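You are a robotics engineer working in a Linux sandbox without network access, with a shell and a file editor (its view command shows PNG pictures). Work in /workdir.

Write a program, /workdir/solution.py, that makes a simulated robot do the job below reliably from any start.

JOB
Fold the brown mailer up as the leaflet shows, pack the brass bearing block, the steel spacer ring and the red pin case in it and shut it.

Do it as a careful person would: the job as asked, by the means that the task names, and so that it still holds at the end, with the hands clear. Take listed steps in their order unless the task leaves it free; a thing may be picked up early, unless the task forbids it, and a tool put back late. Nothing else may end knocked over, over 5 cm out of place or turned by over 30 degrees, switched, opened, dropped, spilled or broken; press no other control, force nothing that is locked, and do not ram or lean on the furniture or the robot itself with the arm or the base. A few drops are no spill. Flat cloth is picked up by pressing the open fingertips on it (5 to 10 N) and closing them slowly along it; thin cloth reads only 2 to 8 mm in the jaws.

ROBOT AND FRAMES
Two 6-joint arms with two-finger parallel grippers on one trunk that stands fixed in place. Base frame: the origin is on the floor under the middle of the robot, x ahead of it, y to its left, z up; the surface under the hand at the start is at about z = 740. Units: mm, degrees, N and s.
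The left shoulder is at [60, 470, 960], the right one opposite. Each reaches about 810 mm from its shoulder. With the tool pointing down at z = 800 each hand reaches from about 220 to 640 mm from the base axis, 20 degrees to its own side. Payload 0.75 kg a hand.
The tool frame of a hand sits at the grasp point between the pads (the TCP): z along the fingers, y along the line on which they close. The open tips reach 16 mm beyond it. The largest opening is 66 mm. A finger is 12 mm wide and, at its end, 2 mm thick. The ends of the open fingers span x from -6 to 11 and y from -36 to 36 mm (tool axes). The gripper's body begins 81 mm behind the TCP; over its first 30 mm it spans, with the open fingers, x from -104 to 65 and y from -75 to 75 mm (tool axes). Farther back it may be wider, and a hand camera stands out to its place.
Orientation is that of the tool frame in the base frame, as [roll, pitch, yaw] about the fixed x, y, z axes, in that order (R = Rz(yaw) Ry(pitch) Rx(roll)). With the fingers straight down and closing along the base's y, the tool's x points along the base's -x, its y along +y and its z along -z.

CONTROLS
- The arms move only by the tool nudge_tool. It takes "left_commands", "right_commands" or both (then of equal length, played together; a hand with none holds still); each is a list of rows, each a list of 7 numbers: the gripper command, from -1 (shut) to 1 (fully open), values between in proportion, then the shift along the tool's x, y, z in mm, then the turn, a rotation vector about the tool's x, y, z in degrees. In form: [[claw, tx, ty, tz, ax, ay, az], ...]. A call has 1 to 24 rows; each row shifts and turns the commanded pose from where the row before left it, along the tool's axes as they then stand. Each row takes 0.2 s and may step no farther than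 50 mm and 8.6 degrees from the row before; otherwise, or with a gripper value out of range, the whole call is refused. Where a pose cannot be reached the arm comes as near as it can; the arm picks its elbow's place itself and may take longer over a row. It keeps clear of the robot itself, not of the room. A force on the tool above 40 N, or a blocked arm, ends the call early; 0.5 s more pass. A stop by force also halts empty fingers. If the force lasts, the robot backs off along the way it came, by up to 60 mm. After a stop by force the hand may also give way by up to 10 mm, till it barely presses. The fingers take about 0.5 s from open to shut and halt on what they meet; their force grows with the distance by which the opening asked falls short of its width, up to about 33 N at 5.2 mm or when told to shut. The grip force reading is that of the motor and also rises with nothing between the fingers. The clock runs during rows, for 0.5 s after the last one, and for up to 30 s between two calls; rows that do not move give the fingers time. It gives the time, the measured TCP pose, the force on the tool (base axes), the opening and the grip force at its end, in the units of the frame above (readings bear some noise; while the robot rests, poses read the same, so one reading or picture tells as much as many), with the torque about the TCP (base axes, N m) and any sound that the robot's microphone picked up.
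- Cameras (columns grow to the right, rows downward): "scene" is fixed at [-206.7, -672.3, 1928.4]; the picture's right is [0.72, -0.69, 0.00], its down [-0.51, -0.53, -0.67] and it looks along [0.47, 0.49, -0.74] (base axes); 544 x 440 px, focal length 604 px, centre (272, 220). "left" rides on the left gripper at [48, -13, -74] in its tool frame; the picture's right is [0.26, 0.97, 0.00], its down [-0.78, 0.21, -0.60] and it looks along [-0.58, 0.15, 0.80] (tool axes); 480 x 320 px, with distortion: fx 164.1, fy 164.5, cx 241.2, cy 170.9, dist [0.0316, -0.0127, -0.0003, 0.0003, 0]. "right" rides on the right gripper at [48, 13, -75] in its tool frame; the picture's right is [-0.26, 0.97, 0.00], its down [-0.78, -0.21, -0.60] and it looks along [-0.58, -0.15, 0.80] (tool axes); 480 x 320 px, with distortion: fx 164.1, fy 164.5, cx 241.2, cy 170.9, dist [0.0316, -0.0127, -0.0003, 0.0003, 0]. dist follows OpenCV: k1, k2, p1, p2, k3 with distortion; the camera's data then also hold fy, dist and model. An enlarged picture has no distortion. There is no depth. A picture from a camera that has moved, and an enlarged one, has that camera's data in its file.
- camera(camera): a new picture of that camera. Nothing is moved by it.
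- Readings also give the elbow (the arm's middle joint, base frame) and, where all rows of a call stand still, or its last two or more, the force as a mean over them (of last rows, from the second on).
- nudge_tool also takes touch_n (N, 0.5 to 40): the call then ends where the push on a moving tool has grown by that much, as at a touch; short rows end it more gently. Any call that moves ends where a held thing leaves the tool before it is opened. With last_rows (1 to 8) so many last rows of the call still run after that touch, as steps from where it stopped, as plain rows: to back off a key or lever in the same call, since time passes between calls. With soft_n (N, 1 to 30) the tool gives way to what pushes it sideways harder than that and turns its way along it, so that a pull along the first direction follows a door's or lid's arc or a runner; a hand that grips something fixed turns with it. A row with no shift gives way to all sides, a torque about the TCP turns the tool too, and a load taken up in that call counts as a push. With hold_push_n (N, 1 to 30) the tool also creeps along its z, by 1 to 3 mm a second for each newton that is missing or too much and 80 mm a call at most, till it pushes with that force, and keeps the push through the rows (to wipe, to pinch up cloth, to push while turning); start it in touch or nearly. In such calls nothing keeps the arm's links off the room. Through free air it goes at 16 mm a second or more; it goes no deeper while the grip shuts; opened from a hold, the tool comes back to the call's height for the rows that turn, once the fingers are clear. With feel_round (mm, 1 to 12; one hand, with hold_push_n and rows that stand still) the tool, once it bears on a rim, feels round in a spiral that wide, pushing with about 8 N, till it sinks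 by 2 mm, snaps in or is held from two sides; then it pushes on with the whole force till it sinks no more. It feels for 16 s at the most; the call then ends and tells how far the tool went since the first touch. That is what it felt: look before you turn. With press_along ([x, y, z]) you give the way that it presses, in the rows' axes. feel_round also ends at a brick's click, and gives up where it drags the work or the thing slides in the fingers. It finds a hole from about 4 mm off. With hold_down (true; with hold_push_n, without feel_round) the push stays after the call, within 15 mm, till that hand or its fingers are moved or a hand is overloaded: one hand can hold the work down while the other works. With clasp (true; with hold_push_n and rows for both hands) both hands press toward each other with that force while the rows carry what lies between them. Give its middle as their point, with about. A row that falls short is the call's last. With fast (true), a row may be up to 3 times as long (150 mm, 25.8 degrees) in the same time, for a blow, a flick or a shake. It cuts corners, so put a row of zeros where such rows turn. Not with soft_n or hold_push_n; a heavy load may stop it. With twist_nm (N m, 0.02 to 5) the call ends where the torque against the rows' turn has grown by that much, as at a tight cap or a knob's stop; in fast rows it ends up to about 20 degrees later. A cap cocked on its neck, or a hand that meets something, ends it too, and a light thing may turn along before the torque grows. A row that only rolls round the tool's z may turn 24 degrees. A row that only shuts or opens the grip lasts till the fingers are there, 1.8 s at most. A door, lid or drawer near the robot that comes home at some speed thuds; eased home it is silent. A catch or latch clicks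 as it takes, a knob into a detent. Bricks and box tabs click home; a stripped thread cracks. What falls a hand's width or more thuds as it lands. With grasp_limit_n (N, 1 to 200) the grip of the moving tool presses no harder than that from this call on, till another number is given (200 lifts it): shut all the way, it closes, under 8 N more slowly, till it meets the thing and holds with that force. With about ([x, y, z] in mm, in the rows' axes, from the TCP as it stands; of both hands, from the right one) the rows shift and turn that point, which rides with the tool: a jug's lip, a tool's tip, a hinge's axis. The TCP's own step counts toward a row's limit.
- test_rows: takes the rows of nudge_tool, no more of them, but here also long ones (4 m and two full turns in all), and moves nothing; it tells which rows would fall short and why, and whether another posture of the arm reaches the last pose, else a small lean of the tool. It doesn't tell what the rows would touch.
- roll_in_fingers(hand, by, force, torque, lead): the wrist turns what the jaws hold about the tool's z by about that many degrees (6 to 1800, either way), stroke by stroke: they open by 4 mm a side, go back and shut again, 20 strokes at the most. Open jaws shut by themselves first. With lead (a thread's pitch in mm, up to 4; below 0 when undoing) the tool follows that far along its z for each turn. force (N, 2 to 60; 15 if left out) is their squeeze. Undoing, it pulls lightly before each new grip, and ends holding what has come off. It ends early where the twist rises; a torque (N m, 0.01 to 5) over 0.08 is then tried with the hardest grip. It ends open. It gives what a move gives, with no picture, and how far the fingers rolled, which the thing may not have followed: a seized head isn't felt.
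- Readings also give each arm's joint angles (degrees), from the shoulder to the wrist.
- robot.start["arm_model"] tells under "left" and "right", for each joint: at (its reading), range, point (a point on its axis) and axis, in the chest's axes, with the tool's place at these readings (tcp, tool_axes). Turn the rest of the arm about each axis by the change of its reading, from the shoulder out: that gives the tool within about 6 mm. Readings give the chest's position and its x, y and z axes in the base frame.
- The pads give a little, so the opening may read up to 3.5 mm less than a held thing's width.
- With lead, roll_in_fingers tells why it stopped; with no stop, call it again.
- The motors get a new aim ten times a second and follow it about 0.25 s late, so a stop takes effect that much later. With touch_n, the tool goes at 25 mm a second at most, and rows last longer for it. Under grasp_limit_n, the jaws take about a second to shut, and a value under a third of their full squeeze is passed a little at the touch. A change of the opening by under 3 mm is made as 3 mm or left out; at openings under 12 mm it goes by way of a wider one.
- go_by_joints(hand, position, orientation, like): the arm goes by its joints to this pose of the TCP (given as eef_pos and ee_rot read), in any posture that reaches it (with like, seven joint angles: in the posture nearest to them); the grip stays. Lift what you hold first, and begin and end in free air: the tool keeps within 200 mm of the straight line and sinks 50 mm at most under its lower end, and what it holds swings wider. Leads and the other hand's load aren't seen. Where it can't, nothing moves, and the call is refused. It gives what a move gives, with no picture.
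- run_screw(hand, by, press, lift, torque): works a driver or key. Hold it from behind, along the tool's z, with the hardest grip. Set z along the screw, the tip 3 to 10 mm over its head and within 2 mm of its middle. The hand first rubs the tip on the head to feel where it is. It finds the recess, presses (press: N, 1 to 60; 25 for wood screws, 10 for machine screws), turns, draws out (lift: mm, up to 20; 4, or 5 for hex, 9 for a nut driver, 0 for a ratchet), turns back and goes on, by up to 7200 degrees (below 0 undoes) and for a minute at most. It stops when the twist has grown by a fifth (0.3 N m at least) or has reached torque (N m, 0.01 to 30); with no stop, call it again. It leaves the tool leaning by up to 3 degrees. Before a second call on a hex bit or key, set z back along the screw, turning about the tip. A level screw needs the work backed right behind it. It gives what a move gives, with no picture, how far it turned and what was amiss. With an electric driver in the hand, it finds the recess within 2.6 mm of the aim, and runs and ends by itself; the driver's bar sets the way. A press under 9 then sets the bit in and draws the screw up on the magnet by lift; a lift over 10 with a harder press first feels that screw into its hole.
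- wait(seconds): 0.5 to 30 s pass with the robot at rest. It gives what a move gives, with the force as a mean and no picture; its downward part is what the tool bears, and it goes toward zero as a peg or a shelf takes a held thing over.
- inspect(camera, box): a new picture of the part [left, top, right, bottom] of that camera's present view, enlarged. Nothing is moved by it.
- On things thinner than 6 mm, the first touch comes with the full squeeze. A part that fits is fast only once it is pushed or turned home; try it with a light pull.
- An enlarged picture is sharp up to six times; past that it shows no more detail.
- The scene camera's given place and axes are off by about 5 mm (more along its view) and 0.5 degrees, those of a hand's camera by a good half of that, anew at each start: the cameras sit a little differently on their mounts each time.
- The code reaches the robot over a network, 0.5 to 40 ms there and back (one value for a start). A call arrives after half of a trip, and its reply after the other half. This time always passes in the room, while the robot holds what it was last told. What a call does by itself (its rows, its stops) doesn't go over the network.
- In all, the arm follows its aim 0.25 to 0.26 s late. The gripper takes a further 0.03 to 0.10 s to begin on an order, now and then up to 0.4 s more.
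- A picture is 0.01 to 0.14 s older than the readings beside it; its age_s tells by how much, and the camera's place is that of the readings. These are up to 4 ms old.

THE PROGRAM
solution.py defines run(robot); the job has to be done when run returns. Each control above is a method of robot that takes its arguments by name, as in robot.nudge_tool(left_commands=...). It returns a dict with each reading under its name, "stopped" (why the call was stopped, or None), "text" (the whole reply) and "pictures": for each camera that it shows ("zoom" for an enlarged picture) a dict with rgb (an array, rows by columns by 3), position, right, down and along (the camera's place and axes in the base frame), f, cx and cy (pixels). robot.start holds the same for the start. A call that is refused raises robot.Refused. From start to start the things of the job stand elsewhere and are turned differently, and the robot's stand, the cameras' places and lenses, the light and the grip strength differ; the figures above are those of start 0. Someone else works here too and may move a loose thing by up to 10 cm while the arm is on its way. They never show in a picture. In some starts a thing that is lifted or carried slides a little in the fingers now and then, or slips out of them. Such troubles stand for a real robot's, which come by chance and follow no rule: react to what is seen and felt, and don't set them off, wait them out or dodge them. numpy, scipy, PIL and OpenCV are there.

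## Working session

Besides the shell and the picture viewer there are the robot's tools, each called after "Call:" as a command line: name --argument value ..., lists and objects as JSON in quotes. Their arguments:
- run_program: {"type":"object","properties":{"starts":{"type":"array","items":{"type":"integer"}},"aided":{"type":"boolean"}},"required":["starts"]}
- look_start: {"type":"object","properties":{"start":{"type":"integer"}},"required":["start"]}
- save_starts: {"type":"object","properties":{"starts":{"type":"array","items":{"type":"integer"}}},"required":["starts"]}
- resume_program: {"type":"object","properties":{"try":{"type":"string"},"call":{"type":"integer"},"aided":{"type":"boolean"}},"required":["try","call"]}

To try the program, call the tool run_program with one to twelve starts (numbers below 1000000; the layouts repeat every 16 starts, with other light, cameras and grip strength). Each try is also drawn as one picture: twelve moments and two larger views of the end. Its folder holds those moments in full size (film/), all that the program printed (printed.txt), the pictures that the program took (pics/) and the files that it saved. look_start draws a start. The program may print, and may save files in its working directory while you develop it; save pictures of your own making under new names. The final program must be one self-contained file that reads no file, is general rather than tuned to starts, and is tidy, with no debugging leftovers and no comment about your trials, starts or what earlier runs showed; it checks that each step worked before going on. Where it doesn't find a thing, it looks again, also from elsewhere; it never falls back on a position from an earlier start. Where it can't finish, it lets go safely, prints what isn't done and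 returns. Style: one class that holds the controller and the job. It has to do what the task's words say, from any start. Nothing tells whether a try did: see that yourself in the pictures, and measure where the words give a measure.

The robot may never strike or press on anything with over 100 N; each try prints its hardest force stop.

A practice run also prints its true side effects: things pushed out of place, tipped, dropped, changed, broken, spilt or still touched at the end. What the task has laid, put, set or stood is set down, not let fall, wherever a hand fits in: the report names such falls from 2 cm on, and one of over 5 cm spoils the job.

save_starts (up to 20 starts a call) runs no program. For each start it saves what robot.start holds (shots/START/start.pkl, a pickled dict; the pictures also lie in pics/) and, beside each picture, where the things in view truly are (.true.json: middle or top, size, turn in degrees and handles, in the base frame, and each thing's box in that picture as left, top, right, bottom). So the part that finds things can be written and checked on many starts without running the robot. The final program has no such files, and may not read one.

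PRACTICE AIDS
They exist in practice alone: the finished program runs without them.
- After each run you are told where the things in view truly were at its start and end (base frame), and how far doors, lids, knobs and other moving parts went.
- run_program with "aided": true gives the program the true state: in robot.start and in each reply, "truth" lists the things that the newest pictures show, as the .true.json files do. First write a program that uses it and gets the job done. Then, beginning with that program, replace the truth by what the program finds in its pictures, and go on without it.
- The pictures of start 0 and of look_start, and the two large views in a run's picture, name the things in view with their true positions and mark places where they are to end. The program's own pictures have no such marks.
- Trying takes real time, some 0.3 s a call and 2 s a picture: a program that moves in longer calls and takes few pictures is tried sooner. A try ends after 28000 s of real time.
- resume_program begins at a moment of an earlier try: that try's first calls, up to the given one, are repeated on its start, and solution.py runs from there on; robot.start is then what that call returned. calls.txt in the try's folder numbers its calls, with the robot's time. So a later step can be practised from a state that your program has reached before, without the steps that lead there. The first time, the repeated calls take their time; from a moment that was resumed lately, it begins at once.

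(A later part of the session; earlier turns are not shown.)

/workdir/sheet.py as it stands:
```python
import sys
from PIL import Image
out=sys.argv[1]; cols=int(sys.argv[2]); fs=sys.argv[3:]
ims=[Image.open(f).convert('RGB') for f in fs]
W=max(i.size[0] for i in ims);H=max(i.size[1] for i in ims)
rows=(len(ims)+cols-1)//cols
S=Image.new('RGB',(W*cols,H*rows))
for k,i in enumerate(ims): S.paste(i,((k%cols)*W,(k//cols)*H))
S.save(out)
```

View /workdir/pics/a.png

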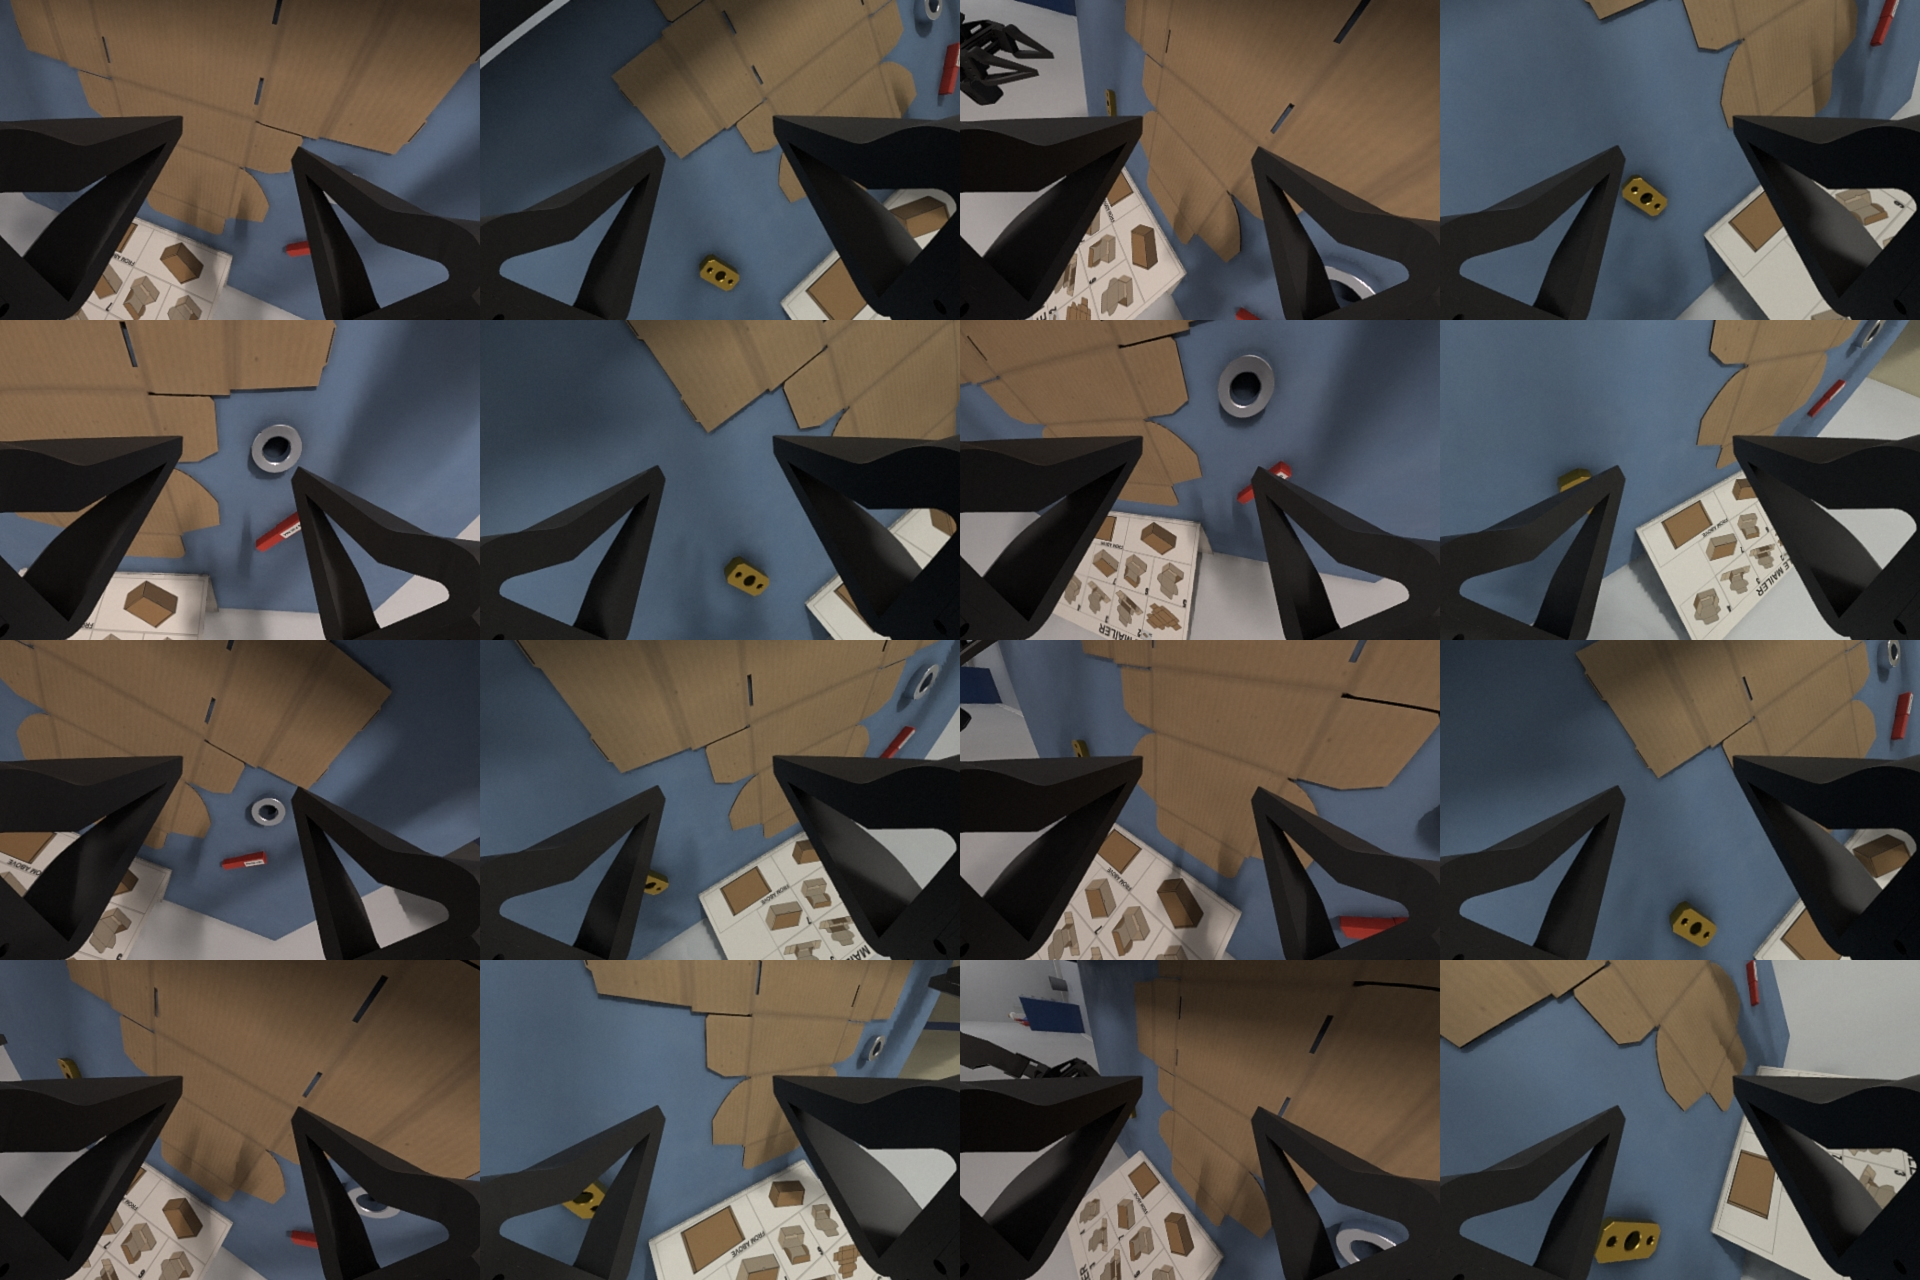

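```bash
cd /workdir && ls && cat dev/base.py && cat build.py && cat last.sh
```

```text
build.py
cmd92.py
dev
geo.py
kin.py
last.sh
pics
rect.py
rs.py
runs
sheet.py
shots
sim.py
solution.py
start0
t.py
import numpy as np, pickle, cv2
from scipy.spatial.transform import Rotation as Rot
np.set_printoptions(precision=1,suppress=True,linewidth=200)
TIP=np.array([2.5,0,16.])
def unit(v):
    v=np.array(v,float); return v/np.linalg.norm(v)
def mk(R,p):
    T=np.eye(4); T[:3,:3]=R; T[:3,3]=p; return T
def rz(a): return Rot.from_euler('z',a,degrees=True).as_matrix()
def sd(a): return np.sin(np.radians(a))
def cd(a): return np.cos(np.radians(a))
def axes(z,y=None,x=None):
    z=unit(z)
    if y is not None:
        y=unit(np.array(y,float)-z*np.dot(y,z)); x=np.cross(y,z)
    else:
        x=unit(np.array(x,float)-z*np.dot(x,z)); y=np.cross(z,x)
    return np.c_[x,y,z]
def between(A,B,mm,deg):
    rv=Rot.from_matrix(A[:3,:3].T@B[:3,:3]).as_rotvec()
    return max(np.linalg.norm(B[:3,3]-A[:3,3])/mm,np.degrees(np.linalg.norm(rv))/deg)
def lerp(A,B,t):
    rv=Rot.from_matrix(A[:3,:3].T@B[:3,:3]).as_rotvec()
    return mk(A[:3,:3]@Rot.from_rotvec(rv*t).as_matrix(),A[:3,3]+(B[:3,3]-A[:3,3])*t)
SHORT={'front wall':'F','back wall':'B','lid':'lid','tuck flap':'tuck'}
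for s in ('left','right'):
    for n,k in (('outer wall','O'),('wall top','T'),('inner wall','I'),('front ear','fe'),('back ear','be'),('lid wing','w')): SHORT[s+' '+n]=s[0]+k
ORDER='F B lid tuck lfe lbe lO lT lI lw rfe rbe rO rT rI rw'.split()
_LOG=open('log.txt','w')
def print(*a):
    _LOG.write(' '.join(str(x) for x in a)+'\n'); _LOG.flush()
class Bot:
    def __init__(s,robot,state=None):
        s.robot=robot; s.r=robot.start; s.log=[]; s.n=0; s.mt=None; s.tch={}
        s.cmd={h:s.meas(h) for h in ('left','right')}; s.g={h:s.r[h+'_grip_width']/33-1 for h in ('left','right')}
        for h in s.g: s.g[h]=float(np.clip(s.g[h],-1,1))
        s.box=None; s.ang={}; s.cam=robot.start.get('pictures',{}).get('scene')
        if STATE: s.__dict__.update(pickle.loads(STATE))
        s.note(s.r)
    def meas(s,h): return mk(Rot.from_euler('xyz',s.r[h+'_ee_rot'],degrees=True).as_matrix(),s.r[h+'_eef_pos'])
    def note(s,r):
        if 'left_eef_pos' in r: s.r=r
        for k,v in r.get('touched',{}).items(): s.tch[k]=max(v,s.tch.get(k,0))
        if r.get('truth'):
            s.ang={}
            for t in r['truth']:
                n=t['name']
                if n=='brown mailer': s.mt=t
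                elif n.startswith('brown mailer ') and 'now' in t: s.ang[SHORT[n[13:]]]=t['now']
        if r.get('stopped'): print('STOPPED',r['stopped'][:90])
        s.log.append({k:v for k,v in r.items() if k!='pictures'}|{'cmd':{h:s.cmd[h].copy() for h in s.cmd},'state':pickle.dumps({k:getattr(s,k) for k in ('cmd','g','box','n','r','mt')}|{'r':{k:v for k,v in s.r.items() if k!='pictures'},'cam':s.cam and {k:v for k,v in s.cam.items() if k!='rgb'}}),'n':s.n})
        return r
    def truebox(s):
        s.box=mk(rz(s.mt['yaw']+90),s.mt['centre'][:2]+[740.]); return s.box
    def pose(s,p,z,y=None,x=None,off=(0,0,0)):
        R=axes(z,y,x); return s.box@mk(R,np.array(p,float)-R@(TIP+off))
    def tip(s,h,off=(0,0,0),T=None):
        T=s.meas(h) if T is None else T
        return (np.linalg.inv(s.box)@T@np.r_[TIP+off,1])[:3]
    def jump(s,h,T):
        s.cmd[h]=T.copy(); s.n+=1
        return s.note(s.robot.go_by_joints(hand=h,position=T[:3,3].tolist(),orientation=Rot.from_matrix(T[:3,:3]).as_euler('xyz',degrees=True).tolist()))
    def go(s,left=None,right=None,gl=None,gr=None,mm=25,deg=7,hold=0,**kw):
        ways={h:(w if isinstance(w,list) else [w]) for h,w in (('left',left),('right',right)) if w is not None}
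        if gl is not None: s.g['left']=gl; ways.setdefault('left',None)
        if gr is not None: s.g['right']=gr; ways.setdefault('right',None)
        N=max([len(w) for w in ways.values() if w] or [1])
        for h in ways:
            if ways[h] is None: ways[h]=[s.cmd[h]]*N
            ways[h]=[s.cmd[h]]+ways[h]+[ways[h][-1]]*(N-len(ways[h]))
        pts={h:[] for h in ways}
        for k in range(N):
            n=max(1,int(np.ceil(max(between(w[k],w[k+1],mm,deg) for w in ways.values())-1e-6)))
            for h,w in ways.items(): pts[h]+=[lerp(w[k],w[k+1],(i+1)/n) for i in range(n)]
        for h in pts: pts[h]+=[pts[h][-1]]*hold
        M=len(next(iter(pts.values())))
        for a in range(0,M,24):
            args={}
            for h in pts:
                rows=[]
                for T in pts[h][a:a+24]:
                    D=np.linalg.inv(s.cmd[h])@T; s.cmd[h]=T
                    rows.append([s.g[h]]+D[:3,3].tolist()+Rot.from_matrix(D[:3,:3]).as_rotvec(degrees=True).tolist())
                args[h+'_commands']=rows
            s.n+=1
            r=s.note(s.robot.nudge_tool(**args,**kw))
            if r['stopped']:
                for h in pts: s.cmd[h]=s.meas(h)
                break
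        return r
    def shift(s,h,d):
        T=s.cmd[h].copy(); T[:3,3]+=s.box[:3,:3]@np.array(d,float); return T
    def settle(s,h,T,n=2,tol=0.7):
        for k in range(n):
            M=s.meas(h); d=(T@np.r_[TIP,1]-M@np.r_[TIP,1])[:3]
            if np.linalg.norm(d)<tol: break
            C=s.cmd[h].copy(); C[:3,3]+=d; s.go(**{h:C})
    def touch(s,h,d=(0,0,-1),step=1.5,most=30,off=(0,0,0)):
        d=unit(d); lag=0
        for k in range(int(most/step)):
            p=s.tip(h,off); s.go(**{h:s.shift(h,d*step)}); m=(s.tip(h,off)-p)@d
            if m<0.35*step and k>0: return True
        return False
    def show(s,tag,hands=('left','right'),off=(0,0,0)):
        o=f'{s.n:3d} {tag:8s}'
        for h in hands:
            o+=f" {h[0]}:tip{s.tip(h,off)} e{s.tip(h,off)-s.tip(h,off,s.cmd[h])} f{np.round(s.box[:3,:3].T@s.r[h+'_contact_force']).astype(int)}"
        m=s.mt; c=(np.linalg.inv(s.box)@np.r_[m['centre'],1])[:3]
        o+=f" box{np.round(c).astype(int)} y{m['yaw']:.0f} t{m['tilt']:.0f} "+' '.join(f'{k}{s.ang[k]:.0f}' for k in ORDER if k in s.ang and abs(s.ang[k])>.5)
        if s.tch: o+='\n        '+' '.join(f"{k[0][0]}{k[0][k[0].find('_'):]}>{k[1]}:{v:.1f}" for k,v in s.tch.items())
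        s.tch={}; print(o)
    def scene(s):
        s.n+=1; r=s.note(s.robot.camera(camera='scene')); s.cam=r['pictures']['scene']; return r
    def zoom(s,p,half):
        cam=s.cam; d=(s.box@np.r_[p,1])[:3]-cam['position']; z=d@cam['along']
        u=cam['cx']+cam['f']*(d@cam['right'])/z; v=cam['cy']+cam['f']*(d@cam['down'])/z
        h=half*cam['f']/z; s.n+=1
        return s.note(s.robot.inspect(camera='scene',box=[u-h*1.236,v-h,u+h*1.236,v+h]))
    def hand(s,h): s.n+=1; return s.note(s.robot.camera(camera=h))
    def wait(s,t): s.n+=1; return s.note(s.robot.wait(seconds=t))
    def save(s): pickle.dump(s.log,open('log.pkl','wb'))
import sys,pickle,glob
st=None
if len(sys.argv)>2:
    d=glob.glob(f'runs/{sys.argv[2]}*')[0]; n=int(sys.argv[3])
    L=pickle.load(open(d+'/log.pkl','rb'))
    st=[l for l in L if l['n']==n][-1]['state']; print(d)
src=f'STATE={st!r}\n'+open('dev/base.py').read()+open(sys.argv[1]).read()
src+='''
_run=run
def run(robot):
    b=Bot(robot)
    try: _run(b)
    except Exception:
        import traceback; print(traceback.format_exc())
    b.save()
    robot.inspect(camera='scene',box=[0,0,12,10])
'''
open('solution.py','w').write(src)
d=$(ls -d runs/* | sort | tail -1); echo $d; cat $d/log.txt $d/printed.txt | cut -c1-260
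python3 sheet.py pics/a.png ${1:-3} $(ls $d/pics/*.png | grep -v /000_ | head -n -1 | tail -${2:-9}) 2>/dev/null
```

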